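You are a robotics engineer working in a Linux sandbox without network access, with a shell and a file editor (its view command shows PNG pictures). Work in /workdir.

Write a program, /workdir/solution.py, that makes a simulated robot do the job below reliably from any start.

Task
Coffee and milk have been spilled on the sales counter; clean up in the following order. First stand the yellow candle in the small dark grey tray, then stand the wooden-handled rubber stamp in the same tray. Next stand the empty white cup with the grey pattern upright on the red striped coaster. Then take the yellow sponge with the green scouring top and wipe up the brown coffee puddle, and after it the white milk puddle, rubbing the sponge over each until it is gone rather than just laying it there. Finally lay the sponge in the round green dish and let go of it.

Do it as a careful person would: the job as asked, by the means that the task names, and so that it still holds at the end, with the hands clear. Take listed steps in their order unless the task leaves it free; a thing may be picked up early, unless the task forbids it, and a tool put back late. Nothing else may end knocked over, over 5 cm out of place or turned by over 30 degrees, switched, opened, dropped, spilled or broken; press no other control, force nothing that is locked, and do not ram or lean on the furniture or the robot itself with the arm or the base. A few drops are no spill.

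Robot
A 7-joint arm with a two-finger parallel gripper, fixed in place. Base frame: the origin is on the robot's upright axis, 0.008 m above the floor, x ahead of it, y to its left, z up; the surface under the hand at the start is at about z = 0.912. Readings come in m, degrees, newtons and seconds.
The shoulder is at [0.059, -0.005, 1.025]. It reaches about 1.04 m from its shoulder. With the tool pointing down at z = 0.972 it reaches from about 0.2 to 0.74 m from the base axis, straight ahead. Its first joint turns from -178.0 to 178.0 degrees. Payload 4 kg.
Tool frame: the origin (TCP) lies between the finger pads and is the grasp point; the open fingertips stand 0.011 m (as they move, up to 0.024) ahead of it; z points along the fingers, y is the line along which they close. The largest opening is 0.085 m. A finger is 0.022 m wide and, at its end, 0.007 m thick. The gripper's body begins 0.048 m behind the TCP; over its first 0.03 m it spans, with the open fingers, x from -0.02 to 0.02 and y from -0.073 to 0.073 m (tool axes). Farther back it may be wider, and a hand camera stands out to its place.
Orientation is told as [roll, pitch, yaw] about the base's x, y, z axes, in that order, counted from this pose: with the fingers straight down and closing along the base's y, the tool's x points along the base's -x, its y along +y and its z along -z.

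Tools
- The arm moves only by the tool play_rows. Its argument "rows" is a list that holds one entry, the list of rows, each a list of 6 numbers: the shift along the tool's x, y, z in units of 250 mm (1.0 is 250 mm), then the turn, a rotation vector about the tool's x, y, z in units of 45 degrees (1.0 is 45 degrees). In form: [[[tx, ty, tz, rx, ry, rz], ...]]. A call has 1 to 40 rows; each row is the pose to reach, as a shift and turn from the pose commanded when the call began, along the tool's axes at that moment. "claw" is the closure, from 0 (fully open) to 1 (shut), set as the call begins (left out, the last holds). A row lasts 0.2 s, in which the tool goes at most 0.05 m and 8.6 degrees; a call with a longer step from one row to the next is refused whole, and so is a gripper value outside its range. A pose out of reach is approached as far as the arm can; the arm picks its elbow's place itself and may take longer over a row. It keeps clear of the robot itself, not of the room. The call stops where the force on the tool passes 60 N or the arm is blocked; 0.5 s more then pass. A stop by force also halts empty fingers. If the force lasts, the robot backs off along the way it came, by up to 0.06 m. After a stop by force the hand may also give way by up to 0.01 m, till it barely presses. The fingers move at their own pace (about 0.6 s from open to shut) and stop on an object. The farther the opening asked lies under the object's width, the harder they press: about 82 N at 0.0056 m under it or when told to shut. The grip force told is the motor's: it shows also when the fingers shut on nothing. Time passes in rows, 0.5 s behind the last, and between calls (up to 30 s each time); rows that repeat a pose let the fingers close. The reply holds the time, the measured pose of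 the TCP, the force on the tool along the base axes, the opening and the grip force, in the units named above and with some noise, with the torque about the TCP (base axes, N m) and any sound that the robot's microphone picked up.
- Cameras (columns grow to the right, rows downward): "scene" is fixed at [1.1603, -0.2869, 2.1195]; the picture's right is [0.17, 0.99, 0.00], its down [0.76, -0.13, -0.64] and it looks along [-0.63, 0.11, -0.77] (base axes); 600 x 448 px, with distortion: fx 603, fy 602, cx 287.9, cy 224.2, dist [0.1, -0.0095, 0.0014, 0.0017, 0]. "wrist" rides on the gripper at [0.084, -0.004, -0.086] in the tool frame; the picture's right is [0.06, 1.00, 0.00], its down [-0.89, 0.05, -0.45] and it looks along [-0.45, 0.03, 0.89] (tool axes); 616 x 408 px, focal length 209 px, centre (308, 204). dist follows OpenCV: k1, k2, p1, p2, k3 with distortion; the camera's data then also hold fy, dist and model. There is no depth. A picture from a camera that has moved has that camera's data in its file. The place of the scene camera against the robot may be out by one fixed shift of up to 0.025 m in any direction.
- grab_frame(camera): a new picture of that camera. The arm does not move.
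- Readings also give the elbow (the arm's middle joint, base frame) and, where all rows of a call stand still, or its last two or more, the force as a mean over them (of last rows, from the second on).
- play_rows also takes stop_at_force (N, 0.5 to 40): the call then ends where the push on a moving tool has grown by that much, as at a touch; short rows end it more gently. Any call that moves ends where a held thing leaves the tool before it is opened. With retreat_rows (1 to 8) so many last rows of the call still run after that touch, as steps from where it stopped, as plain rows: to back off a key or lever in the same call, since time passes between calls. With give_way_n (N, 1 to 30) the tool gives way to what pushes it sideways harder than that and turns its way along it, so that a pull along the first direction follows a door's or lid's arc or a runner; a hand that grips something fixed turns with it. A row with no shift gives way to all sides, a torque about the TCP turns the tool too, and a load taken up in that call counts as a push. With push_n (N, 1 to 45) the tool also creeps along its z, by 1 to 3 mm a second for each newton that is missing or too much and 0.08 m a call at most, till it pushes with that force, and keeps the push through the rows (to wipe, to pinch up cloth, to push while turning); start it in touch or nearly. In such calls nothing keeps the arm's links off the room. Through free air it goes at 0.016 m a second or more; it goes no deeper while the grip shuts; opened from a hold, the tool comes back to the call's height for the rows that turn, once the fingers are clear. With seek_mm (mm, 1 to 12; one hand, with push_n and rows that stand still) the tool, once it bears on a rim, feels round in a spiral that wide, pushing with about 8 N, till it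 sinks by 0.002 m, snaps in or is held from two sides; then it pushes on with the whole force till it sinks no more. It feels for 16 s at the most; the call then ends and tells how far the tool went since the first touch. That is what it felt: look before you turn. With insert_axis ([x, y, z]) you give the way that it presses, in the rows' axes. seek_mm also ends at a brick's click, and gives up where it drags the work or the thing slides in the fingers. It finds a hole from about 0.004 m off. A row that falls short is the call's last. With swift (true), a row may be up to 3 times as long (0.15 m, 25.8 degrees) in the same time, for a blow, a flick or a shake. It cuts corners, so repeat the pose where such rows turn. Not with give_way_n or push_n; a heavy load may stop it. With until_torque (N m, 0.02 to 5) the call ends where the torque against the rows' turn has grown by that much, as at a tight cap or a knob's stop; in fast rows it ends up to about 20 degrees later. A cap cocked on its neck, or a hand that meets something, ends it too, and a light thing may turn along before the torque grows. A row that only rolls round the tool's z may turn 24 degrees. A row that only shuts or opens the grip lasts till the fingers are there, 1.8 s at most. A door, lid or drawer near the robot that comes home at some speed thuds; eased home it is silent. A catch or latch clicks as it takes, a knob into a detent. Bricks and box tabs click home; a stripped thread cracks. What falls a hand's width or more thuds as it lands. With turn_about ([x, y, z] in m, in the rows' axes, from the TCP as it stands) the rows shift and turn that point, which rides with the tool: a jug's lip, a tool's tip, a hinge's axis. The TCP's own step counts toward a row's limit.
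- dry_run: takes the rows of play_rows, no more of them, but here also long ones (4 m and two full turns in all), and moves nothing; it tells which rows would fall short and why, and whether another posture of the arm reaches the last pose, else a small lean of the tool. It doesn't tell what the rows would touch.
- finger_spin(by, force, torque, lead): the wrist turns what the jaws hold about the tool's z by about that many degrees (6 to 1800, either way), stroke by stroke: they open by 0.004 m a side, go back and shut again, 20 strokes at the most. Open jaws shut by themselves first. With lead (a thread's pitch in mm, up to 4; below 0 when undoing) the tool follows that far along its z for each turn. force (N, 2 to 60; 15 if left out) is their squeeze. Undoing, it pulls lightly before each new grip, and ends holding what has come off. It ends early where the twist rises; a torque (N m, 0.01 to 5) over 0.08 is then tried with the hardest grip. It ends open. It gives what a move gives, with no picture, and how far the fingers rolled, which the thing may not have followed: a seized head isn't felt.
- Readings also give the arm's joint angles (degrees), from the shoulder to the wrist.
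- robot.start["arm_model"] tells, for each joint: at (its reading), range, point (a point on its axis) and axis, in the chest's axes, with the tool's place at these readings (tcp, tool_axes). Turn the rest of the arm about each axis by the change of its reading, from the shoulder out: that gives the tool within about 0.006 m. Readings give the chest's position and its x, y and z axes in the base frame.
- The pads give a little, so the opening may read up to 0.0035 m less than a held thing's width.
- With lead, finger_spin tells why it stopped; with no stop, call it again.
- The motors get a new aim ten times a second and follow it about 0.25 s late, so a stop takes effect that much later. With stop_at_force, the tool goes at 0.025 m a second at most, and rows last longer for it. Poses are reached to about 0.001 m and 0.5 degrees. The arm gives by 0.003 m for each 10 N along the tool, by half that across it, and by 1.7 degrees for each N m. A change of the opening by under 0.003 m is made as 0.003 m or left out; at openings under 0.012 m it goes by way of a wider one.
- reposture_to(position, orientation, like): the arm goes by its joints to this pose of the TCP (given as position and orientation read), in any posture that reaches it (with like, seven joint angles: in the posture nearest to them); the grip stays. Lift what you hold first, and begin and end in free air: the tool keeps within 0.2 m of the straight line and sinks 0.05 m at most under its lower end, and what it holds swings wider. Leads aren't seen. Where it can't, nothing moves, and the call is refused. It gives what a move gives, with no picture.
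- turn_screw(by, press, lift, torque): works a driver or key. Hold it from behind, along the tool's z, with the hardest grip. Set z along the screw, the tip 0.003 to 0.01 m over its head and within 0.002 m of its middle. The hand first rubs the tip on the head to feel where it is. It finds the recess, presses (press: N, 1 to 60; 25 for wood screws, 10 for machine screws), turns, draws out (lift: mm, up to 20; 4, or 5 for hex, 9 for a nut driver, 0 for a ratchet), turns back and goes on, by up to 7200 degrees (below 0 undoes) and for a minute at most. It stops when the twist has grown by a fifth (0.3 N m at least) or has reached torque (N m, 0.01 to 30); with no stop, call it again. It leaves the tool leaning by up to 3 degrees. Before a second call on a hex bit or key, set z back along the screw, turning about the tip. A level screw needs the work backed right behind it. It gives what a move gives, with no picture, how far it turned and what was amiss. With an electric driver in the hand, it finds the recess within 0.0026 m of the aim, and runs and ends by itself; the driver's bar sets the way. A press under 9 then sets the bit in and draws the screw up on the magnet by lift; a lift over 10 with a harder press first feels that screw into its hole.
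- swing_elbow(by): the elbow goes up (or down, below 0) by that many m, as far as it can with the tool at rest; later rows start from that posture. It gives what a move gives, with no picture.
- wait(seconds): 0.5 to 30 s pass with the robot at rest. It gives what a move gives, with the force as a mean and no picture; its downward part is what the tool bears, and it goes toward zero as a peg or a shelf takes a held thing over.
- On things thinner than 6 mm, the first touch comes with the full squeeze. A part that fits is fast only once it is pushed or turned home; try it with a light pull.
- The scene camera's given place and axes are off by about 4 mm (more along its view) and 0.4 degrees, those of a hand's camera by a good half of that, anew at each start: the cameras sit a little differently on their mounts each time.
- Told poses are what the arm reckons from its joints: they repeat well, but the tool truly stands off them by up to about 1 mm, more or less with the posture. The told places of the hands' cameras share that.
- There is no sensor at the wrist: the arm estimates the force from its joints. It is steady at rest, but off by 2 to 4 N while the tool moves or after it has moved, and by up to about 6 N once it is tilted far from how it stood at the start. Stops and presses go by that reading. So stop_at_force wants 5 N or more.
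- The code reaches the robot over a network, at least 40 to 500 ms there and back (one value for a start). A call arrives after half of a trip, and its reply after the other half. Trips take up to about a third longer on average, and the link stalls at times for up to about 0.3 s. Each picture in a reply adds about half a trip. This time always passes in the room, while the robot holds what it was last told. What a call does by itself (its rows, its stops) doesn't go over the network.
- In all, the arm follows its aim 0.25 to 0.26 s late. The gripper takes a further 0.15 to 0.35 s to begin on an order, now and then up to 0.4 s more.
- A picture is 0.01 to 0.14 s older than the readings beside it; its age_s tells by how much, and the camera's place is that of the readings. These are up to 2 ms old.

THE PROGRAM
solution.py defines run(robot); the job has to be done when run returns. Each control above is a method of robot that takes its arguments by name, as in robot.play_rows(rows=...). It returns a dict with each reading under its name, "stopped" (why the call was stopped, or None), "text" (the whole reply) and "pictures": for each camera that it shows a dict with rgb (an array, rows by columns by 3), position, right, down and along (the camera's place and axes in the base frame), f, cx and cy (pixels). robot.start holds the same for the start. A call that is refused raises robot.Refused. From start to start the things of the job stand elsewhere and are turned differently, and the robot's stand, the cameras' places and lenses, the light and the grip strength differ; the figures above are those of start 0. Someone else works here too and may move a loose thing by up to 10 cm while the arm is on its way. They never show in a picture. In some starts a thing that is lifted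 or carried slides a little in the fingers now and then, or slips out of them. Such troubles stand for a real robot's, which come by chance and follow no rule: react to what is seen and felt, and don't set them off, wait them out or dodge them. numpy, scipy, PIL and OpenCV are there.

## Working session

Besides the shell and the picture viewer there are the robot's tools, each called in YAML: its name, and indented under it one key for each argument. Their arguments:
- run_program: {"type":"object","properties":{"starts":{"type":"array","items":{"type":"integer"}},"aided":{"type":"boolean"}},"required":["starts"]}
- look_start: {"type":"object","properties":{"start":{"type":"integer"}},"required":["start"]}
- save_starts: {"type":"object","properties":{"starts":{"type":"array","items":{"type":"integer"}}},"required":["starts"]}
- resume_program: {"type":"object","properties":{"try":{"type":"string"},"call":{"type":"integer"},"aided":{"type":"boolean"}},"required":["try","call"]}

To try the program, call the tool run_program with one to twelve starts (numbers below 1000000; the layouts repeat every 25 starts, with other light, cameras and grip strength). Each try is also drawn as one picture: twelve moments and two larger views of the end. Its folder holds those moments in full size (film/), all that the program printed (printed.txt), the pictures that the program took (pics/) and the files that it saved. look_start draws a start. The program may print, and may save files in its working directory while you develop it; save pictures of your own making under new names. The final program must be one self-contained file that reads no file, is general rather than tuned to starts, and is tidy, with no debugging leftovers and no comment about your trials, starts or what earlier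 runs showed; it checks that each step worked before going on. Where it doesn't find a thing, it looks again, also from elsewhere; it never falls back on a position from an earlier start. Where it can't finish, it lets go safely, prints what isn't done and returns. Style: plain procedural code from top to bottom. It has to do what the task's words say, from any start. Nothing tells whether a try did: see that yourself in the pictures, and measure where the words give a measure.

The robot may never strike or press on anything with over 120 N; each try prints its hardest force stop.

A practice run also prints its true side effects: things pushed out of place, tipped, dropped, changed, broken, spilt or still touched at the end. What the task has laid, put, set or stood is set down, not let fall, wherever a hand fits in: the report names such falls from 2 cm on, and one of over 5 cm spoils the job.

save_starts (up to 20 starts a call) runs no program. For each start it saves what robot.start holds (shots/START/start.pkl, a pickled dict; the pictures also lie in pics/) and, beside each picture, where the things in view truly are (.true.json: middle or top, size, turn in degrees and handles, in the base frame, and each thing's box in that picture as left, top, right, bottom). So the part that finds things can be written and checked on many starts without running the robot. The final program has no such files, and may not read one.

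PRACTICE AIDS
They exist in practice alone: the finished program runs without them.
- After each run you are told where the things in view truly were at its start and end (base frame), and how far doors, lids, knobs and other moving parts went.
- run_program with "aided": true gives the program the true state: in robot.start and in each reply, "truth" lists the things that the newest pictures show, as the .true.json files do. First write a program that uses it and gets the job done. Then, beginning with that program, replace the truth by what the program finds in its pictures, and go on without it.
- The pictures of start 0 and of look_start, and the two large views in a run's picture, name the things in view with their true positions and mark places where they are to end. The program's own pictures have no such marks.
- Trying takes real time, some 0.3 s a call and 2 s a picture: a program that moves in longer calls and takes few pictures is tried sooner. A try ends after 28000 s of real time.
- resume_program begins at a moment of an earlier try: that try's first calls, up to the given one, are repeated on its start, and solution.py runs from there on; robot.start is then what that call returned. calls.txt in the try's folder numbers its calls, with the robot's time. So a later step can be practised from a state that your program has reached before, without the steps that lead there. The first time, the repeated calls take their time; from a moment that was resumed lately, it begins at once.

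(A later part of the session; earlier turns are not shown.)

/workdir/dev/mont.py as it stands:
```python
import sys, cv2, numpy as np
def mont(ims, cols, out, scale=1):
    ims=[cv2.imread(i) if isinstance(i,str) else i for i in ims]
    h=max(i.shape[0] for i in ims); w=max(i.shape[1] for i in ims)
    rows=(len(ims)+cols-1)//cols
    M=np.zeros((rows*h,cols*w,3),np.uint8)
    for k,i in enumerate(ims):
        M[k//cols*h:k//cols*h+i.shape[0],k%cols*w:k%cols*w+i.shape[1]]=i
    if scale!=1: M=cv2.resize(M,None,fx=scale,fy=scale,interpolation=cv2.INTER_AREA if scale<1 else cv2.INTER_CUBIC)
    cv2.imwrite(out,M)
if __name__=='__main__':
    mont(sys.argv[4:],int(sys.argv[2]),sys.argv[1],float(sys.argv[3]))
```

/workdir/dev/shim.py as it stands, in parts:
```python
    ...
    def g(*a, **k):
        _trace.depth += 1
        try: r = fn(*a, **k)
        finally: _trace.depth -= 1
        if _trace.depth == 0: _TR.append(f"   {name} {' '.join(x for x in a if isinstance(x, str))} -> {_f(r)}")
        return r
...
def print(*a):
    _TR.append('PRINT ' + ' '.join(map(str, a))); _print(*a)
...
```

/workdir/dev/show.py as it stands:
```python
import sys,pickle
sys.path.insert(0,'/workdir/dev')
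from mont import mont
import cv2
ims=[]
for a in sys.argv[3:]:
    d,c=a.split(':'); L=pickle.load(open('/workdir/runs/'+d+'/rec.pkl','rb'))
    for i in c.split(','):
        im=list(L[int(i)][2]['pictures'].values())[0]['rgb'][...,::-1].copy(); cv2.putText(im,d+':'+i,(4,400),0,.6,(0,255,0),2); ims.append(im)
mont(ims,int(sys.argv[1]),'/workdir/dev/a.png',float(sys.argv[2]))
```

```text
truly, parts that move: cash register cash key slides from 0 (shut) to 6 (open) mm: -0 at the start, -0 to -0 on the way, -0 at the end; cash register card key slides from 0 (shut) to 6 (open) mm: -0 at the start, -0 to -0 on the way, -0 at the end; cash register open key slides from 0 (shut) to 6 (open) mm: -0 at the start, -0 to -0 on the way, -0 at the end; cash register void key slides from 0 (shut) to 6 (open) mm: -0 at the start, -0 to -0 on the way, -0 at the end; cash register three key slides from 0 (shut) to 6 (open) mm: -0 at the start, -0 to -0 on the way, -0 at the end; cash register add key slides from 0 (shut) to 6 (open) mm: -0 at the start, -0 to -0 on the way, -0 at the end; cash register zero key slides from 0 (shut) to 6 (open) mm: -0 at the start, -0 to -0 on the way, -0 at the end; cash drawer slides from 0 (shut) to 200 (open) mm: 0 at the start, 0 to 0 on the way, 0 at the end
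Done: look the counter over.
Done: stand the candle in the tray.
Done: stand the stamp in the tray.
Done: stand the cup on the coaster.
Done: find the coffee.
Done: find the milk.
Done: wipe up the coffee.
Done: wipe up the milk.
Done: lay the sponge in the dish.
Done: check the cup again.
Done: check the candle again.
Done: check the stamp again.

start 168: the program ran to its end; ended at 495 s after 188 calls; force stops 0; side effects: none; picture: runs/026_start168/film.png
truly, at the start (base frame, m): beeswax candle middle [0.044, -0.447, 0.97], turned 144.0 degrees; jewellery tray middle [0.077, -0.585, 0.933], turned -137.0 degrees; rubber stamp middle [0.106, -0.366, 0.964], turned 155.0 degrees; white dye cup middle [0.587, -0.125, 0.963], turned 141.0 degrees; felted coaster middle [0.688, 0.192, 0.928], turned 55.0 degrees; sponge middle [0.417, -0.09, 0.941]; glazed dish middle [0.576, 0.027, 0.94], turned 123.0 degrees; cash register cash key middle [0.376, -0.405, 1.048], slid to -0.0 (shut 0.0, open 0.006); cash register card key middle [0.411, -0.441, 1.048], slid to -0.0 (shut 0.0, open 0.006); cash register open key middle [0.422, -0.359, 1.048], slid to -0.0 (shut 0.0, open 0.006); price scanner middle [0.209, -0.684, 0.975], turned -135.0 degrees; cash register void key middle [0.457, -0.395, 1.048], slid to -0.0 (shut 0.0, open 0.006); gift voucher middle [-0.136, -0.674, 0.931], turned -139.0 degrees; cash register three key middle [0.488, -0.327, 1.048], slid to -0.0 (shut 0.0, open 0.006); cash register add key middle [0.493, -0.43, 1.048], slid to -0.0 (shut 0.0, open 0.006); cash register zero key middle [0.49, -0.272, 1.048], slid to -0.0 (shut 0.0, open 0.006)
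truly, at the end (base frame, m): beeswax candle middle [0.033, -0.623, 0.975], turned 173.0 degrees; jewellery tray middle [0.077, -0.585, 0.933], turned -137.0 degrees; rubber stamp middle [0.11, -0.553, 0.969], turned 153.0 degrees; white dye cup middle [0.687, 0.189, 0.969], turned 116.0 degrees; felted coaster middle [0.688, 0.192, 0.928], turned 55.0 degrees; sponge middle [0.577, 0.024, 0.945]; glazed dish middle [0.576, 0.027, 0.94], turned 123.0 degrees; cash register cash key middle [0.376, -0.405, 1.048], slid to -0.0 (shut 0.0, open 0.006); cash register open key middle [0.422, -0.359, 1.048], slid to -0.0 (shut 0.0, open 0.006); cash register card key middle [0.411, -0.441, 1.048], slid to -0.0 (shut 0.0, open 0.006); cash register void key middle [0.457, -0.395, 1.048], slid to -0.0 (shut 0.0, open 0.006); cash register three key middle [0.488, -0.327, 1.048], slid to -0.0 (shut 0.0, open 0.006); price scanner middle [0.209, -0.684, 0.975], turned -135.0 degrees; cash register zero key middle [0.49, -0.272, 1.048], slid to -0.0 (shut 0.0, open 0.006)
truly, parts that move: cash register cash key slides from 0 (shut) to 6 (open) mm: -0 at the start, -0 to -0 on the way, -0 at the end; cash register card key slides from 0 (shut) to 6 (open) mm: -0 at the start, -0 to -0 on the way, -0 at the end; cash register open key slides from 0 (shut) to 6 (open) mm: -0 at the start, -0 to -0 on the way, -0 at the end; cash register void key slides from 0 (shut) to 6 (open) mm: -0 at the start, -0 to -0 on the way, -0 at the end; cash register three key slides from 0 (shut) to 6 (open) mm: -0 at the start, -0 to -0 on the way, -0 at the end; cash register add key slides from 0 (shut) to 6 (open) mm: -0 at the start, -0 to -0 on the way, -0 at the end; cash register zero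 key slides from 0 (shut) to 6 (open) mm: -0 at the start, -0 to -0 on the way, -0 at the end; cash register six key slides from 0 (shut) to 6 (open) mm: -0 at the start, -0 to -0 on the way, -0 at the end
Done: look the counter over.
Done: stand the candle in the tray.
Done: stand the stamp in the tray.
Done: stand the cup on the coaster.
Done: find the coffee.
Done: find the milk.
Done: wipe up the coffee.
Done: wipe up the milk.
Done: lay the sponge in the dish.
Done: check the cup again.
Done: check the candle again.
Done: check the stamp again.

start 158: the program ran to its end; ended at 483 s after 193 calls; force stops 0; side effects: none; picture: runs/026_start158/film.png
truly, at the start (base frame, m): beeswax candle middle [0.439, -0.263, 0.959], turned -97.0 degrees; jewellery tray middle [0.404, -0.444, 0.922], turned 86.0 degrees; rubber stamp middle [0.574, -0.302, 0.953], turned 41.0 degrees; white dye cup middle [0.593, 0.174, 0.952], turned 163.0 degrees; felted coaster middle [0.501, 0.47, 0.917], turned -110.0 degrees; sponge middle [0.42, 0.1, 0.93]; glazed dish middle [0.495, 0.29, 0.929], turned 164.0 degrees; cash register cash key middle [0.615, -0.169, 1.037], slid to -0.0 (shut 0.0, open 0.006); cash register open key middle [0.622, -0.105, 1.037], slid to -0.0 (shut 0.0, open 0.006); cash register card key middle [0.664, -0.175, 1.037], slid to -0.0 (shut 0.0, open 0.006); cash register void key middle [0.672, -0.11, 1.037], slid to -0.0 (shut 0.0, open 0.006); cash register three key middle [0.654, -0.038, 1.037], slid to -0.0 (shut 0.0, open 0.006); cash register zero key middle [0.621, 0.006, 1.037], slid to -0.0 (shut 0.0, open 0.006); cash register add key middle [0.722, -0.116, 1.037], slid to -0.0 (shut 0.0, open 0.006); cash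 drawer middle [0.669, -0.07, 0.949], slid to 0.0 (shut 0.0, open 0.2); cash register six key middle [0.692, -0.042, 1.037], slid to -0.0 (shut 0.0, open 0.006)
truly, at the end (base frame, m): beeswax candle middle [0.397, -0.496, 0.964], turned -120.0 degrees; jewellery tray middle [0.404, -0.444, 0.922], turned 86.0 degrees; rubber stamp middle [0.404, -0.397, 0.958], turned 56.0 degrees; white dye cup middle [0.501, 0.468, 0.958], turned -88.0 degrees; felted coaster middle [0.501, 0.47, 0.917], turned -110.0 degrees; sponge middle [0.497, 0.289, 0.934]; glazed dish middle [0.495, 0.29, 0.929], turned 164.0 degrees; cash register cash key middle [0.615, -0.169, 1.037], slid to -0.0 (shut 0.0, open 0.006); cash register open key middle [0.622, -0.105, 1.037], slid to -0.0 (shut 0.0, open 0.006); cash register card key middle [0.664, -0.175, 1.037], slid to -0.0 (shut 0.0, open 0.006)
truly, parts that move: cash register cash key slides from 0 (shut) to 6 (open) mm: -0 at the start, -0 to -0 on the way, -0 at the end; cash register open key slides from 0 (shut) to 6 (open) mm: -0 at the start, -0 to -0 on the way, -0 at the end; cash register card key slides from 0 (shut) to 6 (open) mm: -0 at the start, -0 to -0 on the way, -0 at the end; cash register void key slides from 0 (shut) to 6 (open) mm: -0 at the start, -0 to -0 on the way, -0 at the end; cash register three key slides from 0 (shut) to 6 (open) mm: -0 at the start, -0 to -0 on the way, -0 at the end; cash register zero key slides from 0 (shut) to 6 (open) mm: -0 at the start, -0 to -0 on the way, -0 at the end; cash register add key slides from 0 (shut) to 6 (open) mm: -0 at the start, -0 to -0 on the way, -0 at the end; cash drawer slides from 0 (shut) to 200 (open) mm: 0 at the start, 0 to 0 on the way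, 0 at the end
Done: look the counter over.
Done: stand the candle in the tray.
Done: stand the stamp in the tray.
Done: stand the cup on the coaster.
Done: find the coffee.
Done: find the milk.
Done: wipe up the coffee.
Done: wipe up the milk.
Done: lay the sponge in the dish.
Done: check the cup again.
Done: check the candle again.
Done: check the stamp again.

start 51: the program ran to its end; ended at 505 s after 188 calls; force stops 0; side effects: none; picture: runs/026_start51/film.png
truly, at the start (base frame, m): beeswax candle middle [0.572, -0.231, 0.97], turned -50.0 degrees; jewellery tray middle [0.423, -0.416, 0.933], turned 44.0 degrees; rubber stamp middle [0.76, -0.268, 0.964], turned -159.0 degrees; white dye cup middle [0.613, 0.23, 0.963], turned -157.0 degrees; felted coaster middle [0.479, 0.522, 0.928], turned -166.0 degrees; sponge middle [0.495, 0.141, 0.941]; glazed dish middle [0.428, 0.337, 0.94], turned -156.0 degrees; cash register cash key middle [0.638, -0.1, 1.049], slid to -0.0 (shut 0.0, open 0.006); cash register open key middle [0.639, -0.035, 1.049], slid to -0.0 (shut 0.0, open 0.006); cash register card key middle [0.688, -0.101, 1.049], slid to -0.0 (shut 0.0, open 0.006); cash register zero key middle [0.626, 0.075, 1.049], slid to -0.0 (shut 0.0, open 0.006); cash register void key middle [0.689, -0.036, 1.049], slid to -0.0 (shut 0.0, open 0.006); cash register three key middle [0.663, 0.035, 1.049], slid to -0.0 (shut 0.0, open 0.006); cash register two key middle [0.664, 0.075, 1.049], slid to -0.0 (shut 0.0, open 0.006); cash register six key middle [0.701, 0.034, 1.049], slid to -0.0 (shut 0.0, open 0.006); cash register add key middle [0.739, -0.036, 1.049], slid to -0.0 (shut 0.0, open 0.006)
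truly, at the end (base frame, m): beeswax candle middle [0.385, -0.451, 0.975], turned -80.0 degrees; jewellery tray middle [0.423, -0.416, 0.933], turned 44.0 degrees; rubber stamp middle [0.453, -0.387, 0.969], turned 142.0 degrees; white dye cup middle [0.482, 0.522, 0.969], turned -28.0 degrees; felted coaster middle [0.479, 0.522, 0.928], turned -166.0 degrees; sponge middle [0.436, 0.343, 0.945]; glazed dish middle [0.428, 0.337, 0.94], turned -156.0 degrees; cash register cash key middle [0.638, -0.1, 1.049], slid to -0.0 (shut 0.0, open 0.006); cash register open key middle [0.639, -0.035, 1.049], slid to -0.0 (shut 0.0, open 0.006)
truly, parts that move: cash register cash key slides from 0 (shut) to 6 (open) mm: -0 at the start, -0 to -0 on the way, -0 at the end; cash register open key slides from 0 (shut) to 6 (open) mm: -0 at the start, -0 to -0 on the way, -0 at the end; cash register card key slides from 0 (shut) to 6 (open) mm: -0 at the start, -0 to -0 on the way, -0 at the end; cash register zero key slides from 0 (shut) to 6 (open) mm: -0 at the start, -0 to -0 on the way, -0 at the end; cash register void key slides from 0 (shut) to 6 (open) mm: -0 at the start, -0 to -0 on the way, -0 at the end; cash register three key slides from 0 (shut) to 6 (open) mm: -0 at the start, -0 to -0 on the way, -0 at the end; cash register two key slides from 0 (shut) to 6 (open) mm: -0 at the start, -0 to -0 on the way, -0 at the end; cash register six key slides from 0 (shut) to 6 (open) mm: -0 at the start, -0 to -0 on the way, -0 at the end
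Done: look the counter over.
Done: stand the candle in the tray.
Done: stand the stamp in the tray.
Done: stand the cup on the coaster.
Done: find the coffee.
Done: find the milk.
Done: wipe up the coffee.
Done: wipe up the milk.
Done: lay the sponge in the dish.
Done: check the cup again.
Done: check the candle again.
Done: check the stamp again.

start 53: the program ran to its end; ended at 453 s after 187 calls; force stops 0; side effects: none; picture: runs/026_start53/film.png
truly, at the start (base frame, m): beeswax candle middle [0.327, -0.349, 0.969], turned -112.0 degrees; jewellery tray middle [0.416, -0.464, 0.933], turned -2.0 degrees; rubber stamp middle [0.462, -0.292, 0.963], turned -30.0 degrees; white dye cup middle [0.551, 0.234, 0.962], turned 167.0 degrees; felted coaster middle [0.449, 0.527, 0.927], turned -174.0 degrees; sponge middle [0.407, 0.194, 0.94]; glazed dish middle [0.441, 0.359, 0.939], turned -165.0 degrees; cash register open key middle [0.578, -0.048, 1.048], slid to -0.0 (shut 0.0, open 0.006); cash register cash key middle [0.574, -0.113, 1.048], slid to -0.0 (shut 0.0, open 0.006); cash register zero key middle [0.571, 0.062, 1.048], slid to -0.0 (shut 0.0, open 0.006); cash register three key middle [0.606, 0.02, 1.048], slid to -0.0 (shut 0.0, open 0.006); cash register two key middle [0.608, 0.06, 1.048], slid to -0.0 (shut 0.0, open 0.006); cash register void key middle [0.628, -0.051, 1.048], slid to -0.0 (shut 0.0, open 0.006); cash register card key middle [0.624, -0.116, 1.048], slid to -0.0 (shut 0.0, open 0.006); cash register one key middle [0.611, 0.1, 1.048], slid to -0.0 (shut 0.0, open 0.006); cash register six key middle [0.644, 0.018, 1.048], slid to -0.0 (shut 0.0, open 0.006)
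truly, at the end (base frame, m): beeswax candle middle [0.358, -0.463, 0.975], turned -117.0 degrees; jewellery tray middle [0.416, -0.465, 0.933], turned -2.0 degrees; rubber stamp middle [0.471, -0.468, 0.969], turned -13.0 degrees; white dye cup middle [0.449, 0.526, 0.968], turned 120.0 degrees; felted coaster middle [0.449, 0.527, 0.927], turned -174.0 degrees; sponge middle [0.441, 0.358, 0.944]; glazed dish middle [0.441, 0.359, 0.939], turned -165.0 degrees; cash register cash key middle [0.574, -0.113, 1.048], slid to -0.0 (shut 0.0, open 0.006); cash register open key middle [0.578, -0.048, 1.048], slid to -0.0 (shut 0.0, open 0.006); cash register card key middle [0.624, -0.116, 1.048], slid to -0.0 (shut 0.0, open 0.006); cash register void key middle [0.628, -0.051, 1.048], slid to -0.0 (shut 0.0, open 0.006)
truly, parts that move: cash register open key slides from 0 (shut) to 6 (open) mm: -0 at the start, -0 to -0 on the way, -0 at the end; cash register cash key slides from 0 (shut) to 6 (open) mm: -0 at the start, -0 to -0 on the way, -0 at the end; cash register zero key slides from 0 (shut) to 6 (open) mm: -0 at the start, -0 to -0 on the way, -0 at the end; cash register three key slides from 0 (shut) to 6 (open) mm: -0 at the start, -0 to -0 on the way, -0 at the end; cash register two key slides from 0 (shut) to 6 (open) mm: -0 at the start, -0 to -0 on the way, -0 at the end; cash register void key slides from 0 (shut) to 6 (open) mm: -0 at the start, -0 to -0 on the way, -0 at the end; cash register card key slides from 0 (shut) to 6 (open) mm: -0 at the start, -0 to -0 on the way, -0 at the end; cash register one key slides from 0 (shut) to 6 (open) mm: -0 at the start, -0 to -0 on the way, -0 at the end
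Done: look the counter over.
Done: stand the candle in the tray.
Done: stand the stamp in the tray.
Done: stand the cup on the coaster.
Done: find the coffee.
Done: find the milk.
Done: wipe up the coffee.
Done: wipe up the milk.
Done: lay the sponge in the dish.
Done: check the cup again.
Done: check the candle again.
Done: check the stamp again.

start 54: the program ran to its end; ended at 539 s after 193 calls; force stops 0; side effects: show tray was pushed out of place; picture: runs/026_start54/film.png
truly, at the start (base frame, m): beeswax candle middle [0.385, -0.238, 0.972], turned 2.0 degrees; jewellery tray middle [0.458, -0.363, 0.936], turned -12.0 degrees; rubber stamp middle [0.604, -0.203, 0.966], turned -149.0 degrees; white dye cup middle [0.579, 0.276, 0.965], turned -174.0 degrees; felted coaster middle [0.439, 0.559, 0.93], turned -168.0 degrees; sponge middle [0.416, 0.182, 0.943]; glazed dish middle [0.436, 0.396, 0.942], turned 175.0 degrees; cash register open key middle [0.603, 0.002, 1.05], slid to -0.0 (shut 0.0, open 0.006); cash register zero key middle [0.594, 0.112, 1.05], slid to -0.0 (shut 0.0, open 0.006); cash register cash key middle [0.6, -0.063, 1.05], slid to -0.0 (shut 0.0, open 0.006); cash register three key middle [0.63, 0.071, 1.05], slid to -0.0 (shut 0.0, open 0.006); cash register two key middle [0.632, 0.111, 1.05], slid to -0.0 (shut 0.0, open 0.006); cash register void key middle [0.653, 0.0, 1.05], slid to -0.0 (shut 0.0, open 0.006); cash register card key middle [0.65, -0.065, 1.05], slid to -0.0 (shut 0.0, open 0.006); cash register one key middle [0.634, 0.151, 1.05], slid to -0.0 (shut 0.0, open 0.006); cash register six key middle [0.668, 0.069, 1.05], slid to -0.0 (shut 0.0, open 0.006)
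truly, at the end (base frame, m): beeswax candle middle [0.405, -0.441, 0.977], turned -8.0 degrees; jewellery tray middle [0.459, -0.43, 0.936], turned 10.0 degrees; rubber stamp middle [0.505, -0.423, 0.971], turned -106.0 degrees; white dye cup middle [0.44, 0.557, 0.971], turned 154.0 degrees; felted coaster middle [0.439, 0.559, 0.93], turned -168.0 degrees; sponge middle [0.439, 0.396, 0.947]; glazed dish middle [0.437, 0.397, 0.942], turned 175.0 degrees; cash register cash key middle [0.6, -0.063, 1.05], slid to -0.0 (shut 0.0, open 0.006); cash register open key middle [0.603, 0.002, 1.05], slid to -0.0 (shut 0.0, open 0.006); cash register card key middle [0.65, -0.065, 1.05], slid to -0.0 (shut 0.0, open 0.006); gift voucher middle [0.404, -0.605, 0.933], turned -97.0 degrees
truly, parts that move: cash register open key slides from 0 (shut) to 6 (open) mm: -0 at the start, -0 to -0 on the way, -0 at the end; cash register zero key slides from 0 (shut) to 6 (open) mm: -0 at the start, -0 to -0 on the way, -0 at the end; cash register cash key slides from 0 (shut) to 6 (open) mm: -0 at the start, -0 to -0 on the way, -0 at the end; cash register three key slides from 0 (shut) to 6 (open) mm: -0 at the start, -0 to -0 on the way, -0 at the end; cash register two key slides from 0 (shut) to 6 (open) mm: -0 at the start, -0 to -0 on the way, -0 at the end; cash register void key slides from 0 (shut) to 6 (open) mm: -0 at the start, -0 to -0 on the way, -0 at the end; cash register card key slides from 0 (shut) to 6 (open) mm: -0 at the start, -0 to -0 on the way, -0 at the end; cash register one key slides from 0 (shut) to 6 (open) mm: -0 at the start, -0 to -0 on the way, -0 at the end
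Done: look the counter over.
Done: stand the candle in the tray.
Done: stand the stamp in the tray.
Done: stand the cup on the coaster.
Done: find the coffee.
Done: find the milk.
Done: wipe up the coffee.
Done: wipe up the milk.
Done: lay the sponge in the dish.
Done: check the cup again.
Done: check the candle again.
Done: check the stamp again.

start 56: the program ran to its end; ended at 568 s after 202 calls; force stops 0; side effects: none; picture: runs/026_start56/film.png
truly, at the start (base frame, m): beeswax candle middle [0.465, -0.15, 0.972], turned -55.0 degrees; jewellery tray middle [0.464, -0.372, 0.935], turned -81.0 degrees; rubber stamp middle [0.333, -0.325, 0.966], turned 151.0 degrees; white dye cup middle [0.576, 0.31, 0.964], turned 157.0 degrees; felted coaster middle [0.368, 0.606, 0.93], turned -81.0 degrees; sponge middle [0.36, 0.267, 0.943]; glazed dish middle [0.39, 0.433, 0.942], turned -164.0 degrees; cash register zero key middle [0.554, 0.148, 1.05], slid to -0.0 (shut 0.0, open 0.006); cash register open key middle [0.565, 0.038, 1.05], slid to -0.0 (shut 0.0, open 0.006); cash register three key middle [0.591, 0.108, 1.05], slid to -0.0 (shut 0.0, open 0.006); cash register two key middle [0.592, 0.147, 1.05], slid to -0.0 (shut 0.0, open 0.006); cash register cash key middle [0.563, -0.027, 1.05], slid to -0.0 (shut 0.0, open 0.006); cash register one key middle [0.593, 0.187, 1.05], slid to -0.0 (shut 0.0, open 0.006); cash register void key middle [0.615, 0.037, 1.05], slid to -0.0 (shut 0.0, open 0.006); cash register six key middle [0.629, 0.107, 1.05], slid to -0.0 (shut 0.0, open 0.006); cash register five key middle [0.63, 0.146, 1.05], slid to -0.0 (shut 0.0, open 0.006)
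truly, at the end (base frame, m): beeswax candle middle [0.469, -0.426, 0.977], turned -111.0 degrees; jewellery tray middle [0.464, -0.372, 0.935], turned -81.0 degrees; rubber stamp middle [0.456, -0.326, 0.971], turned 107.0 degrees; white dye cup middle [0.37, 0.607, 0.97], turned -168.0 degrees; felted coaster middle [0.368, 0.606, 0.93], turned -81.0 degrees; sponge middle [0.393, 0.434, 0.947]; glazed dish middle [0.39, 0.433, 0.942], turned -164.0 degrees; cash register cash key middle [0.563, -0.027, 1.05], slid to -0.0 (shut 0.0, open 0.006); cash register card key middle [0.613, -0.028, 1.05], slid to -0.0 (shut 0.0, open 0.006); cash register open key middle [0.565, 0.038, 1.05], slid to -0.0 (shut 0.0, open 0.006); price scanner middle [0.634, -0.344, 0.977], turned -92.0 degrees; gift voucher middle [0.378, -0.576, 0.932], turned -96.0 degrees; cash register void key middle [0.615, 0.037, 1.05], slid to -0.0 (shut 0.0, open 0.006)
truly, parts that move: cash register zero key slides from 0 (shut) to 6 (open) mm: -0 at the start, -0 to -0 on the way, -0 at the end; cash register open key slides from 0 (shut) to 6 (open) mm: -0 at the start, -0 to -0 on the way, -0 at the end; cash register three key slides from 0 (shut) to 6 (open) mm: -0 at the start, -0 to -0 on the way, -0 at the end; cash register two key slides from 0 (shut) to 6 (open) mm: -0 at the start, -0 to -0 on the way, -0 at the end; cash register cash key slides from 0 (shut) to 6 (open) mm: -0 at the start, -0 to -0 on the way, -0 at the end; cash register one key slides from 0 (shut) to 6 (open) mm: -0 at the start, -0 to -0 on the way, -0 at the end; cash register void key slides from 0 (shut) to 6 (open) mm: -0 at the start, -0 to -0 on the way, -0 at the end; cash register six key slides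 from 0 (shut) to 6 (open) mm: -0 at the start, -0 to -0 on the way, -0 at the end
Done: look the counter over.
Done: stand the candle in the tray.
Done: stand the stamp in the tray.
Trouble: the fingers missed the cup.
Done: stand the cup on the coaster.
Done: find the coffee.
Done: find the milk.
Done: wipe up the coffee.
Done: wipe up the milk.
Done: lay the sponge in the dish.
Done: check the cup again.
Done: check the candle again.
Done: check the stamp again.

start 59: the program ran to its end; ended at 465 s after 186 calls; force stops 0; side effects: none; picture: runs/026_start59/film.png
truly, at the start (base frame, m): beeswax candle middle [0.458, -0.195, 0.964], turned 60.0 degrees; jewellery tray middle [0.37, -0.403, 0.927], turned -91.0 degrees; rubber stamp middle [0.65, -0.228, 0.958], turned -51.0 degrees; white dye cup middle [0.544, 0.25, 0.957], turned 178.0 degrees; felted coaster middle [0.426, 0.551, 0.922], turned 120.0 degrees; sponge middle [0.349, 0.176, 0.936]; glazed dish middle [0.421, 0.376, 0.934], turned 165.0 degrees; cash register zero key middle [0.577, 0.094, 1.043], slid to -0.0 (shut 0.0, open 0.006); cash register one key middle [0.616, 0.132, 1.043], slid to -0.0 (shut 0.0, open 0.006); cash register two key middle [0.615, 0.092, 1.043], slid to -0.0 (shut 0.0, open 0.006); cash register four key middle [0.654, 0.131, 1.043], slid to -0.0 (shut 0.0, open 0.006); cash register three key middle [0.613, 0.052, 1.043], slid to -0.0 (shut 0.0, open 0.006); cash register five key middle [0.653, 0.091, 1.043], slid to -0.0 (shut 0.0, open 0.006); cash register seven key middle [0.692, 0.13, 1.043], slid to -0.0 (shut 0.0, open 0.006); cash register six key middle [0.651, 0.051, 1.043], slid to -0.0 (shut 0.0, open 0.006); cash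 register open key middle [0.587, -0.017, 1.043], slid to -0.0 (shut 0.0, open 0.006)
truly, at the end (base frame, m): beeswax candle middle [0.365, -0.446, 0.969], turned -10.0 degrees; jewellery tray middle [0.37, -0.403, 0.927], turned -91.0 degrees; rubber stamp middle [0.367, -0.364, 0.963], turned -64.0 degrees; white dye cup middle [0.426, 0.549, 0.963], turned -54.0 degrees; felted coaster middle [0.426, 0.551, 0.922], turned 120.0 degrees; sponge middle [0.424, 0.374, 0.94]; glazed dish middle [0.421, 0.376, 0.934], turned 165.0 degrees; cash register cash key middle [0.584, -0.082, 1.043], slid to -0.0 (shut 0.0, open 0.006); cash register open key middle [0.587, -0.017, 1.043], slid to -0.0 (shut 0.0, open 0.006); cash register card key middle [0.634, -0.083, 1.043], slid to -0.0 (shut 0.0, open 0.006)
truly, parts that move: cash register zero key slides from 0 (shut) to 6 (open) mm: -0 at the start, -0 to -0 on the way, -0 at the end; cash register one key slides from 0 (shut) to 6 (open) mm: -0 at the start, -0 to -0 on the way, -0 at the end; cash register two key slides from 0 (shut) to 6 (open) mm: -0 at the start, -0 to -0 on the way, -0 at the end; cash register four key slides from 0 (shut) to 6 (open) mm: -0 at the start, -0 to -0 on the way, -0 at the end; cash register three key slides from 0 (shut) to 6 (open) mm: -0 at the start, -0 to -0 on the way, -0 at the end; cash register five key slides from 0 (shut) to 6 (open) mm: -0 at the start, -0 to -0 on the way, -0 at the end; cash register seven key slides from 0 (shut) to 6 (open) mm: -0 at the start, -0 to -0 on the way, -0 at the end; cash register six key slides from 0 (shut) to 6 (open) mm: -0 at the start, -0 to -0 on the way, -0 at the end
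Done: look the counter over.
Done: stand the candle in the tray.
Done: stand the stamp in the tray.
Done: stand the cup on the coaster.
Done: find the coffee.
Done: find the milk.
Done: wipe up the coffee.
Done: wipe up the milk.
Done: lay the sponge in the dish.
Done: check the cup again.
Done: check the candle again.
Done: check the stamp again.

start 69: the program ran to its end; ended at 458 s after 182 calls; force stops 0; side effects: none; picture: runs/026_start69/film.png
truly, at the start (base frame, m): beeswax candle middle [0.394, -0.257, 0.975], turned -60.0 degrees; jewellery tray middle [0.477, -0.428, 0.937], turned 155.0 degrees; rubber stamp middle [0.611, -0.24, 0.969], turned 132.0 degrees; white dye cup middle [0.573, 0.26, 0.967], turned -172.0 degrees; felted coaster middle [0.373, 0.526, 0.933], turned -119.0 degrees; sponge middle [0.403, 0.119, 0.946]; glazed dish middle [0.406, 0.291, 0.945], turned -58.0 degrees; cash register cash key middle [0.594, -0.093, 1.053], slid to -0.0 (shut 0.0, open 0.006); cash register open key middle [0.588, -0.028, 1.053], slid to -0.0 (shut 0.0, open 0.006); cash register card key middle [0.643, -0.089, 1.053], slid to -0.0 (shut 0.0, open 0.006); cash register void key middle [0.638, -0.024, 1.053], slid to -0.0 (shut 0.0, open 0.006); cash register three key middle [0.606, 0.044, 1.053], slid to -0.0 (shut 0.0, open 0.006); cash register zero key middle [0.565, 0.081, 1.053], slid to -0.0 (shut 0.0, open 0.006); cash register add key middle [0.688, -0.02, 1.053], slid to -0.0 (shut 0.0, open 0.006); cash drawer middle [0.627, 0.015, 0.965], slid to 0.0 (shut 0.0, open 0.2); cash register six key middle [0.644, 0.047, 1.053], slid to -0.0 (shut 0.0, open 0.006)
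truly, at the end (base frame, m): beeswax candle middle [0.434, -0.409, 0.98], turned -153.0 degrees; jewellery tray middle [0.477, -0.428, 0.937], turned 155.0 degrees; rubber stamp middle [0.511, -0.446, 0.974], turned 151.0 degrees; white dye cup middle [0.372, 0.526, 0.973], turned 176.0 degrees; felted coaster middle [0.373, 0.526, 0.933], turned -119.0 degrees; sponge middle [0.408, 0.291, 0.95]; glazed dish middle [0.406, 0.291, 0.945], turned -58.0 degrees; cash register cash key middle [0.594, -0.093, 1.053], slid to -0.0 (shut 0.0, open 0.006); cash register open key middle [0.588, -0.028, 1.053], slid to -0.0 (shut 0.0, open 0.006); cash register card key middle [0.643, -0.089, 1.053], slid to -0.0 (shut 0.0, open 0.006); cash register void key middle [0.638, -0.024, 1.053], slid to -0.0 (shut 0.0, open 0.006); cash register zero key middle [0.565, 0.081, 1.053], slid to -0.0 (shut 0.0, open 0.006); cash register three key middle [0.606, 0.044, 1.053], slid to -0.0 (shut 0.0, open 0.006)
truly, parts that move: cash register cash key slides from 0 (shut) to 6 (open) mm: -0 at the start, -0 to -0 on the way, -0 at the end; cash register open key slides from 0 (shut) to 6 (open) mm: -0 at the start, -0 to -0 on the way, -0 at the end; cash register card key slides from 0 (shut) to 6 (open) mm: -0 at the start, -0 to -0 on the way, -0 at the end; cash register void key slides from 0 (shut) to 6 (open) mm: -0 at the start, -0 to -0 on the way, -0 at the end; cash register three key slides from 0 (shut) to 6 (open) mm: -0 at the start, -0 to -0 on the way, -0 at the end; cash register zero key slides from 0 (shut) to 6 (open) mm: -0 at the start, -0 to -0 on the way, -0 at the end; cash register add key slides from 0 (shut) to 6 (open) mm: -0 at the start, -0 to -0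 on the way, -0 at the end; cash drawer slides from 0 (shut) to 200 (open) mm: 0 at the start, 0 to 0 on the way, 0 at the end
Done: look the counter over.
Done: stand the candle in the tray.
Done: stand the stamp in the tray.
Done: stand the cup on the coaster.
Done: find the coffee.
Done: find the milk.
Done: wipe up the coffee.
Done: wipe up the milk.
Done: lay the sponge in the dish.
Done: check the cup again.
Done: check the candle again.
Done: check the stamp again.
```

```bash
cd /workdir && grep -v -E " (play \{\}|grab|repo)" runs/026_start199/trace.txt | head -32 | cut -c1-170; echo; sed -n '/Done: look/,/Done: stand the stamp/p' runs/026_start54/trace.txt | cut -c1-150 | sed 's/{camera=wrist}//; s/shape=[a-z]* //'
```

```text
1 play {claw=0.000} t1.4 [0.329,0.292,1.199] [0,0,0] F[-0.1,-1.3,-0.9] w0.0852 g0.1  
   counter_height  -> 0.920
   find keypad -> {shape=keypad xy=[0.626, -0.015] yaw=84.000 scale=1.000 score=0.548}
   find tray -> {shape=tray xy=[0.302, -0.376] yaw=97.500 scale=1.040 score=0.518}
   find coaster -> {shape=coaster xy=[0.416, 0.524] yaw=83.000 scale=1.000 score=0.549}
   find dish -> {shape=dish xy=[0.422, 0.352] yaw=0.000 scale=1.000 score=0.560}
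   find candle -> {shape=candle xy=[0.291, -0.203] yaw=0.000 scale=1.000 score=0.482}
   find stamp -> {shape=stamp xy=[0.506, -0.287] yaw=28.500 scale=1.000 score=0.373}
   find cup -> {shape=cup xy=[0.53, 0.226] yaw=0.000 scale=1.000 score=0.538}
   find sponge -> {shape=sponge xy=[0.378, 0.154] yaw=90.000 scale=1.000 score=0.534}
   find_puddle coffee -> arr(361, 361)
   find_puddle milk -> arr(361, 361)
27 play {claw=0.647} t82.3 [0.176,-0.435,1.249] [0,27,105] F[-0.4,-0.5,-0.5] w0.03 g0.1  
29 play {stop_at_force=9} t90.8 [0.416,-0.23,0.961] [0,0,87] F[-1.3,-0.8,0.0] w0.0297 g0.0 stopped in row 18: the force on the tool changed by as much as was ask 
PRINT Trouble: the counter was not felt where it was seen.
31 play {claw=0.600} t94.6 [0.414,-0.23,1.043] [0,0,87] F[-0.5,0.2,-0.4] w0.0339 g0.0  
33 play {claw=0.000} t98.0 [0.415,-0.23,1.199] [0,0,87] F[-0.3,0.4,-1.3] w0.0852 g0.0  
   counter_height  -> 0.920
   find keypad -> {shape=keypad xy=[0.476, 0.069] yaw=165.000 scale=1.000 score=0.060}
PRINT Trouble: the cash register was not found.
58 play {claw=0.000} t156.8 [0.178,0.435,1.25] [0,27,-105] F[-1.0,0.1,-1.2] w0.0852 g0.1  
60 play {claw=0.000} t159.2 [0.178,0.435,1.25] [0,27,-105] F[-1.0,0.1,-1.2] w0.0852 g0.1  
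   counter_height  -> 0.920
   find keypad -> {shape=keypad xy=[0.476, 0.069] yaw=165.000 scale=1.000 score=0.061}
PRINT Trouble: the cash register was not found.
86 play {claw=0.000} t217.1 [0.177,-0.435,1.25] [0,27,105] F[-1.1,0.1,-1.9] w0.0852 g0.0  
88 play {claw=0.000} t219.4 [0.177,-0.435,1.25] [0,27,105] F[-1.2,0.1,-2.0] w0.0852 g0.0  
   counter_height  -> 0.920
   find keypad -> {shape=keypad xy=[0.476, 0.069] yaw=165.000 scale=1.000 score=0.060}
PRINT Trouble: the cash register was not found.
113 play {claw=0.000} t273.2 [0.177,0.435,1.251] [-1,27,-105] F[-0.2,0.8,-0.9] w0.0852 g0.0  
115 play {claw=0.000} t275.7 [0.177,0.435,1.251] [-1,27,-105] F[-0.1,0.8,-0.9] w0.0852 g0.1  

PRINT Done: look the counter over.
31 play {} t89.5 [0.371,-0.286,1.15] [0,25,138] F[1.9,-1.3,-1.0] w0.0307 g0.0  
32 grab 
   find tray -> {xy=[0.456, -0.364] yaw=168.000 scale=1.040 score=0.593}
33 play {} t95.4 [0.314,-0.188,1.162] [0,18,143] F[1.5,-3.7,-1.1] w0.0307 g0.1  
34 grab 
   find candle -> {xy=[0.382, -0.237] yaw=0.000 scale=1.000 score=0.518}
   plan_grasp candle tray -> {cost=0.000 pose=[0.382, -0.237, 0.995, -36.369, 0.0, 0.0]}
35 play {claw=0.035} t98.5 [0.314,-0.188,1.162] [0,18,143] F[1.6,-3.6,-1.0] w0.082 g0.1  
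36 play {} t100.3 [0.382,-0.238,1.066] [0,0,144] F[2.6,-3.3,-0.6] w0.082 g0.1  
37 grab 
   refine candle -> {xy=[0.385, -0.24] yaw=0.000 scale=1.000 score=0.522}
38 play {stop_at_force=9} t105.2 [0.384,-0.239,0.995] [0,0,144] F[0.9,-2.3,-0.2] w0.082 g0.0  
39 play {claw=0.482} t107.5 [0.384,-0.239,0.995] [0,0,144] F[0.5,-0.7,0.5] w0.0553 g44.9  
   plan_release candle -> (0.000,[0.401, -0.352, 1.001, -45.92, 0.0, 0.0])
40 play {} t111.4 [0.401,-0.352,1.032] [0,0,134] F[1.6,0.5,-1.5] w0.0545 g43.4  
41 grab 
   misfit tray -> 0.006
42 play {} t116.2 [0.519,-0.259,1.035] [0,0,137] F[0.0,0.3,-1.9] w0.054 g42.3  
43 grab 
   find tray -> {xy=[0.46, -0.426] yaw=9.000 scale=1.030 score=0.277}
44 play {} t133.3 [0.378,-0.459,1.037] [0,0,152] F[-0.8,-1.2,1.0] w0.054 g42.6  
45 grab 
   find tray -> {xy=[0.46, -0.432] yaw=9.000 scale=1.040 score=0.369}
   plan_release candle -> (0.305,[0.405, -0.441, 1.001, -51.973, 0.0, 0.0])
46 play {} t146.6 [0.405,-0.441,1.055] [0,0,128] F[0.9,-2.3,-2.5] w0.054 g43.2  
47 grab 
   misfit tray -> 0.000
48 play {} t148.4 [0.405,-0.44,1.031] [0,0,128] F[1.0,-2.6,-0.1] w0.054 g42.2  
49 play {stop_at_force=6} t150.6 [0.405,-0.441,1.026] [0,0,128] F[1.3,-2.2,0.6] w0.054 g42.3 stopped in row 7: the force on the tool changed by as muc
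50 play {stop_at_force=6} t152.3 [0.404,-0.441,1.026] [0,0,128] F[1.6,-2.2,0.3] w0.054 g42.6 stopped in row 4: the force on the tool changed by as muc
51 play {claw=0.035} t154.5 [0.404,-0.441,1.025] [0,0,128] F[1.8,-2.2,1.8] w0.0825 g0.2  
52 play {} t156.5 [0.404,-0.441,1.09] [0,0,128] F[2.0,-0.5,-1.1] w0.0825 g0.1  
53 play {} t158.6 [0.332,-0.347,1.149] [0,26,128] F[-1.5,-2.2,-0.4] w0.0825 g0.0  
54 grab 
   find candle -> {xy=[0.403, -0.441] yaw=0.000 scale=1.000 score=0.600}
55 play {} t160.8 [0.376,-0.341,1.146] [0,27,133] F[2.1,-2.3,-0.6] w0.0825 g0.1  
56 grab 
   find tray -> {xy=[0.454, -0.436] yaw=10.500 scale=1.000 score=0.526}
PRINT Done: stand the candle in the tray.
57 play {} t167.2 [0.371,-0.345,1.146] [0,27,132] F[2.4,0.2,-0.8] w0.0825 g0.1  
58 grab 
   find tray -> {xy=[0.456, -0.432] yaw=9.000 scale=1.040 score=0.567}
59 play {} t173.5 [0.329,-0.347,1.148] [0,26,128] F[0.7,1.0,-0.3] w0.0825 g0.0  
60 grab 
   find candle -> {xy=[0.403, -0.441] yaw=0.000 scale=1.000 score=0.600}
61 play {} t176.9 [0.49,-0.16,1.147] [0,27,160] F[2.3,-1.1,-1.6] w0.0825 g0.0  
62 grab 
   find stamp -> {xy=[0.604, -0.204] yaw=33.000 scale=1.000 score=0.445}
   plan_grasp stamp tray -> {cost=0.990 pose=[0.604, -0.204, 0.991, -70.542, 10.0, 0.0]}
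63 play {claw=0.341} t187.9 [0.49,-0.16,1.147] [0,27,160] F[2.3,-1.1,-1.5] w0.0565 g0.1  
64 play {} t190.5 [0.605,-0.203,1.062] [0,10,110] F[0.6,-2.5,-1.3] w0.0565 g0.1  
65 grab 
   refine stamp -> {xy=[0.602, -0.204] yaw=31.500 scale=1.000 score=0.196}
66 play {} t194.4 [0.488,-0.161,1.146] [0,27,160] F[1.0,-1.0,0.6] w0.0565 g0.0  
67 grab 
   find stamp -> {xy=[0.604, -0.204] yaw=33.000 scale=1.000 score=0.456}
   plan_grasp stamp tray -> {cost=0.990 pose=[0.604, -0.204, 0.991, -70.542, 10.0, 0.0]}
68 play {claw=0.341} t204.7 [0.489,-0.161,1.146] [0,27,160] F[1.1,-0.9,0.5] w0.0565 g0.0  
69 play {} t207.5 [0.603,-0.204,1.062] [0,10,110] F[0.5,-1.1,0.8] w0.0565 g0.1  
70 grab 
   refine stamp -> {xy=[0.602, -0.203] yaw=31.500 scale=1.000 score=0.278}
71 play {stop_at_force=9} t213.1 [0.604,-0.203,0.991] [0,10,110] F[0.2,-1.6,0.9] w0.0565 g0.0  
72 play {claw=0.788} t215.1 [0.604,-0.203,0.991] [0,10,110] F[0.5,-1.4,1.1] w0.0307 g45.0  
   plan_release stamp -> (0.560,[0.506, -0.424, 0.997, -28.529, 10.0, 0.0])
73 play {} t221.3 [0.505,-0.424,1.028] [0,10,151] F[0.4,-0.3,0.0] w0.0307 g44.7  
74 grab 
   misfit tray -> 0.000
75 play {stop_at_force=6} t227.9 [0.505,-0.424,0.996] [0,10,151] F[0.4,0.5,1.4] w0.0307 g44.9 stopped in row 25: the force on the tool changed by as m
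76 play {stop_at_force=6} t229.7 [0.505,-0.424,0.996] [0,10,151] F[1.3,1.3,1.6] w0.0307 g44.6 stopped in row 5: the force on the tool changed by as mu
77 play {claw=0.341} t231.7 [0.505,-0.424,0.996] [0,10,151] F[1.3,1.1,1.6] w0.056 g0.0  
78 play {} t233.7 [0.505,-0.424,1.06] [0,10,151] F[2.7,-1.7,-0.1] w0.0555 g0.0  
79 play {} t235.8 [0.412,-0.337,1.144] [0,28,136] F[2.2,-2.4,-1.9] w0.056 g0.0  
80 grab 
   find stamp -> {xy=[0.505, -0.425] yaw=74.000 scale=1.000 score=0.492}
81 play {} t242.4 [0.373,-0.342,1.147] [0,27,133] F[3.0,-1.5,-1.8] w0.056 g0.1  
82 grab 
   find tray -> {xy=[0.456, -0.432] yaw=7.500 scale=1.040 score=0.472}
PRINT Done: stand the stamp in the tray.
```

```bash
cd /workdir && n=$(grep -n "missed the cup" runs/026_start56/trace.txt | cut -d: -f1); sed -n "$((n-11)),$((n+24))p" runs/026_start56/trace.txt | cut -c1-130 | grep -v -E "grab"| sed 's/shape=[a-z]* //'
```

```text
   find cup -> {xy=[0.577, 0.311] yaw=0.000 scale=1.000 score=0.551}
   plan_grasp cup coaster -> {cost=1.971 pose=[0.577, 0.311, 0.989, 91.025, 10.0, 0.0]}
81 play {claw=0.000} t240.3 [0.47,0.247,1.145] [0,28,-149] F[-2.2,0.0,0.9] w0.0851 g0.1  
82 play {} t243.4 [0.578,0.312,1.061] [0,10,-89] F[-1.9,-1.0,1.6] w0.0851 g0.2  
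   refine cup -> {xy=[0.576, 0.311] yaw=0.000 scale=1.000 score=0.496}
84 play {stop_at_force=9} t248.7 [0.576,0.31,0.988] [0,10,-89] F[-2.4,-0.5,1.7] w0.0851 g0.0  
85 play {claw=0.247} t250.8 [0.576,0.31,0.988] [0,10,-89] F[-1.6,-0.8,1.7] w0.0644 g0.1  
86 play {claw=0.000} t253.0 [0.576,0.31,0.988] [0,10,-89] F[-1.6,-0.7,1.7] w0.0851 g0.1  
87 play {} t254.6 [0.576,0.31,1.048] [0,10,-89] F[-1.3,0.0,0.6] w0.0851 g0.1  
PRINT Trouble: the fingers missed the cup.
88 play {claw=0.000} t256.3 [0.576,0.31,1.048] [0,10,-89] F[-1.3,-0.2,0.9] w0.0851 g0.1  
89 play {} t257.7 [0.577,0.31,1.077] [0,10,-89] F[-1.2,0.9,0.8] w0.0851 g0.1  
90 play {} t261.3 [0.308,0.487,1.14] [0,31,-117] F[-1.8,-0.6,0.7] w0.0851 g0.0  
   find coaster -> {xy=[0.37, 0.608] yaw=7.000 scale=1.000 score=0.600}
92 play {} t264.6 [0.327,0.346,1.148] [0,26,-127] F[-2.5,-0.7,1.4] w0.0851 g0.1  
   find dish -> {xy=[0.392, 0.436] yaw=0.000 scale=1.000 score=0.558}
94 play {} t267.8 [0.47,0.246,1.145] [0,28,-149] F[-1.2,0.7,0.4] w0.0851 g0.0  
   find cup -> {xy=[0.536, 0.377] yaw=0.000 scale=1.000 score=0.559}
96 play {} t270.7 [0.434,0.307,1.145] [0,28,-149] F[-2.3,-0.7,-0.1] w0.0851 g0.3  
   find cup -> {xy=[0.536, 0.377] yaw=0.000 scale=1.000 score=0.546}
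   plan_grasp cup coaster -> {cost=0.751 pose=[0.536, 0.377, 0.989, 28.402, 30.0, 0.0]}
98 play {claw=0.000} t273.4 [0.434,0.307,1.145] [0,28,-149] F[-2.4,-0.6,-0.2] w0.0851 g0.1  
99 play {} t275.7 [0.536,0.378,1.06] [0,30,-151] F[-0.8,-0.7,-0.7] w0.0851 g0.1  
   refine cup -> {xy=[0.535, 0.376] yaw=0.000 scale=1.000 score=0.503}
101 play {stop_at_force=9} t281.1 [0.535,0.376,0.989] [0,30,-152] F[-0.8,-0.1,-1.2] w0.0851 g0.1  
102 play {claw=0.247} t283.3 [0.535,0.376,0.99] [0,30,-152] F[-1.2,-0.3,0.5] w0.0772 g98.0  
   plan_release cup -> (0.000,[0.37, 0.608, 0.995, 62.984, 30.0, 0.0])
103 play {} t291.7 [0.37,0.609,1.017] [0,30,-117] F[-3.2,-0.9,-0.8] w0.0772 g98.0  
```

```bash
cd /workdir && cat > dev/slides2.py <<'EOF'
import glob,re
n={}
for d in sorted(glob.glob('/workdir/runs/0[012]*_start*')):
    try: T=open(d+'/trace.txt').read().split('\n')
    except: continue
    cur=None
    for i,l in enumerate(T):
        if 'slipped' in l: print(d[14:],l)
        m=re.search(r'plan_release (\w+) -> \([\d.]+,\[[-\d.]+, [-\d.]+, ([\d.]+)',l)
        if m:
            if not cur: ws=re.findall(r' w([\d.]+) g([\d.]+)',T[i-1]) or re.findall(r' w([\d.]+) g([\d.]+)','\n'.join(T[i-8:i]))[-1:]
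            cur=(m[1],float(m[2]))
        elif cur and 'claw' in l and ' t' in l:
            z=float(re.search(r' \[[-\d.]+,[-\d.]+,([\d.]+)\]',l)[1]); n[cur[0]]=n.get(cur[0],0)+1
            if abs(z-cur[1])>(0.0035 if cur[0]!='sponge' else 0.007): print(d[14:],cur[0],round((z-cur[1])*1000),ws[:4])
            cur=None
        elif cur: ws+=re.findall(r' w([\d.]+) g([\d.]+)',l)
print(n)
EOF
python3 dev/slides2.py | grep -v "^01[68]"; ls runs/026_start54; python3 dev/show.py 3 0.9 026_start54:41,43,47 026_start53:43 2>&1 | tail -1; grep -n -m3 misfit -B1 runs/026_start53/trace.txt | head -2
```

```text
015_start1 PRINT Trouble: the cup slipped out of the fingers.
015_start2 PRINT Trouble: the cup slipped out of the fingers.
015_start7 PRINT Trouble: the candle slipped out of the fingers.
015_start7 PRINT Trouble: the cup slipped out of the fingers.
017_start18 candle 9 [('0.054', '22.1'), ('0.054', '22.1'), ('0.054', '22.2'), ('0.054', '22.3')]
017_start2 sponge -10 [('0.0429', '7.5'), ('0.0429', '7.2'), ('0.0429', '6.9'), ('0.0429', '7.5')]
017_start23 sponge -11 [('0.0416', '7.5'), ('0.0416', '7.7'), ('0.0416', '7.4'), ('0.0416', '7.5')]
019_start34 candle 8 [('0.0544', '37.2'), ('0.0541', '37.0'), ('0.0541', '36.2'), ('0.0541', '37.0')]
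019_start35 cup 20 [('0.0747', '72.5'), ('0.0722', '76.0'), ('0.0722', '76.0'), ('0.0722', '76.1')]
019_start38 candle 19 [('0.0549', '75.4'), ('0.0549', '75.8'), ('0.0541', '72.7'), ('0.0541', '72.3')]
025_start165 stamp -29 [('0.0313', '68.0'), ('0.0293', '59.4'), ('0.0293', '59.5'), ('0.0293', '59.4')]
025_start38 cup 20 [('0.0723', '60.9'), ('0.0723', '63.1'), ('0.0723', '63.5'), ('0.0723', '63.3')]
025_start38 sponge -9 [('0.0411', '7.6'), ('0.0411', '7.8'), ('0.0411', '7.2'), ('0.0416', '8.3')]
025_start47 sponge -8 [('0.0413', '6.6'), ('0.0413', '6.8'), ('0.0413', '7.7'), ('0.0413', '7.3')]
026_start158 sponge -9 [('0.0414', '7.4'), ('0.0414', '7.1'), ('0.0414', '7.0'), ('0.0414', '8.0')]
026_start54 candle 24 [('0.0553', '44.9'), ('0.0545', '43.4'), ('0.054', '42.3'), ('0.054', '42.6')]
{'candle': 48, 'stamp': 48, 'cup': 44, 'sponge': 41}
calls.txt
film
film.png
pics
printed.txt
rec.pkl
solution.py
trace.txt
IndexError: list index out of range
62-44 grab {camera=wrist}
63:   misfit tray -> 0.000
```

```bash
cd /workdir && python3 dev/show.py 3 0.9 026_start54:37,41,43,45,47 026_start53:44
```

```text
(no output)
```

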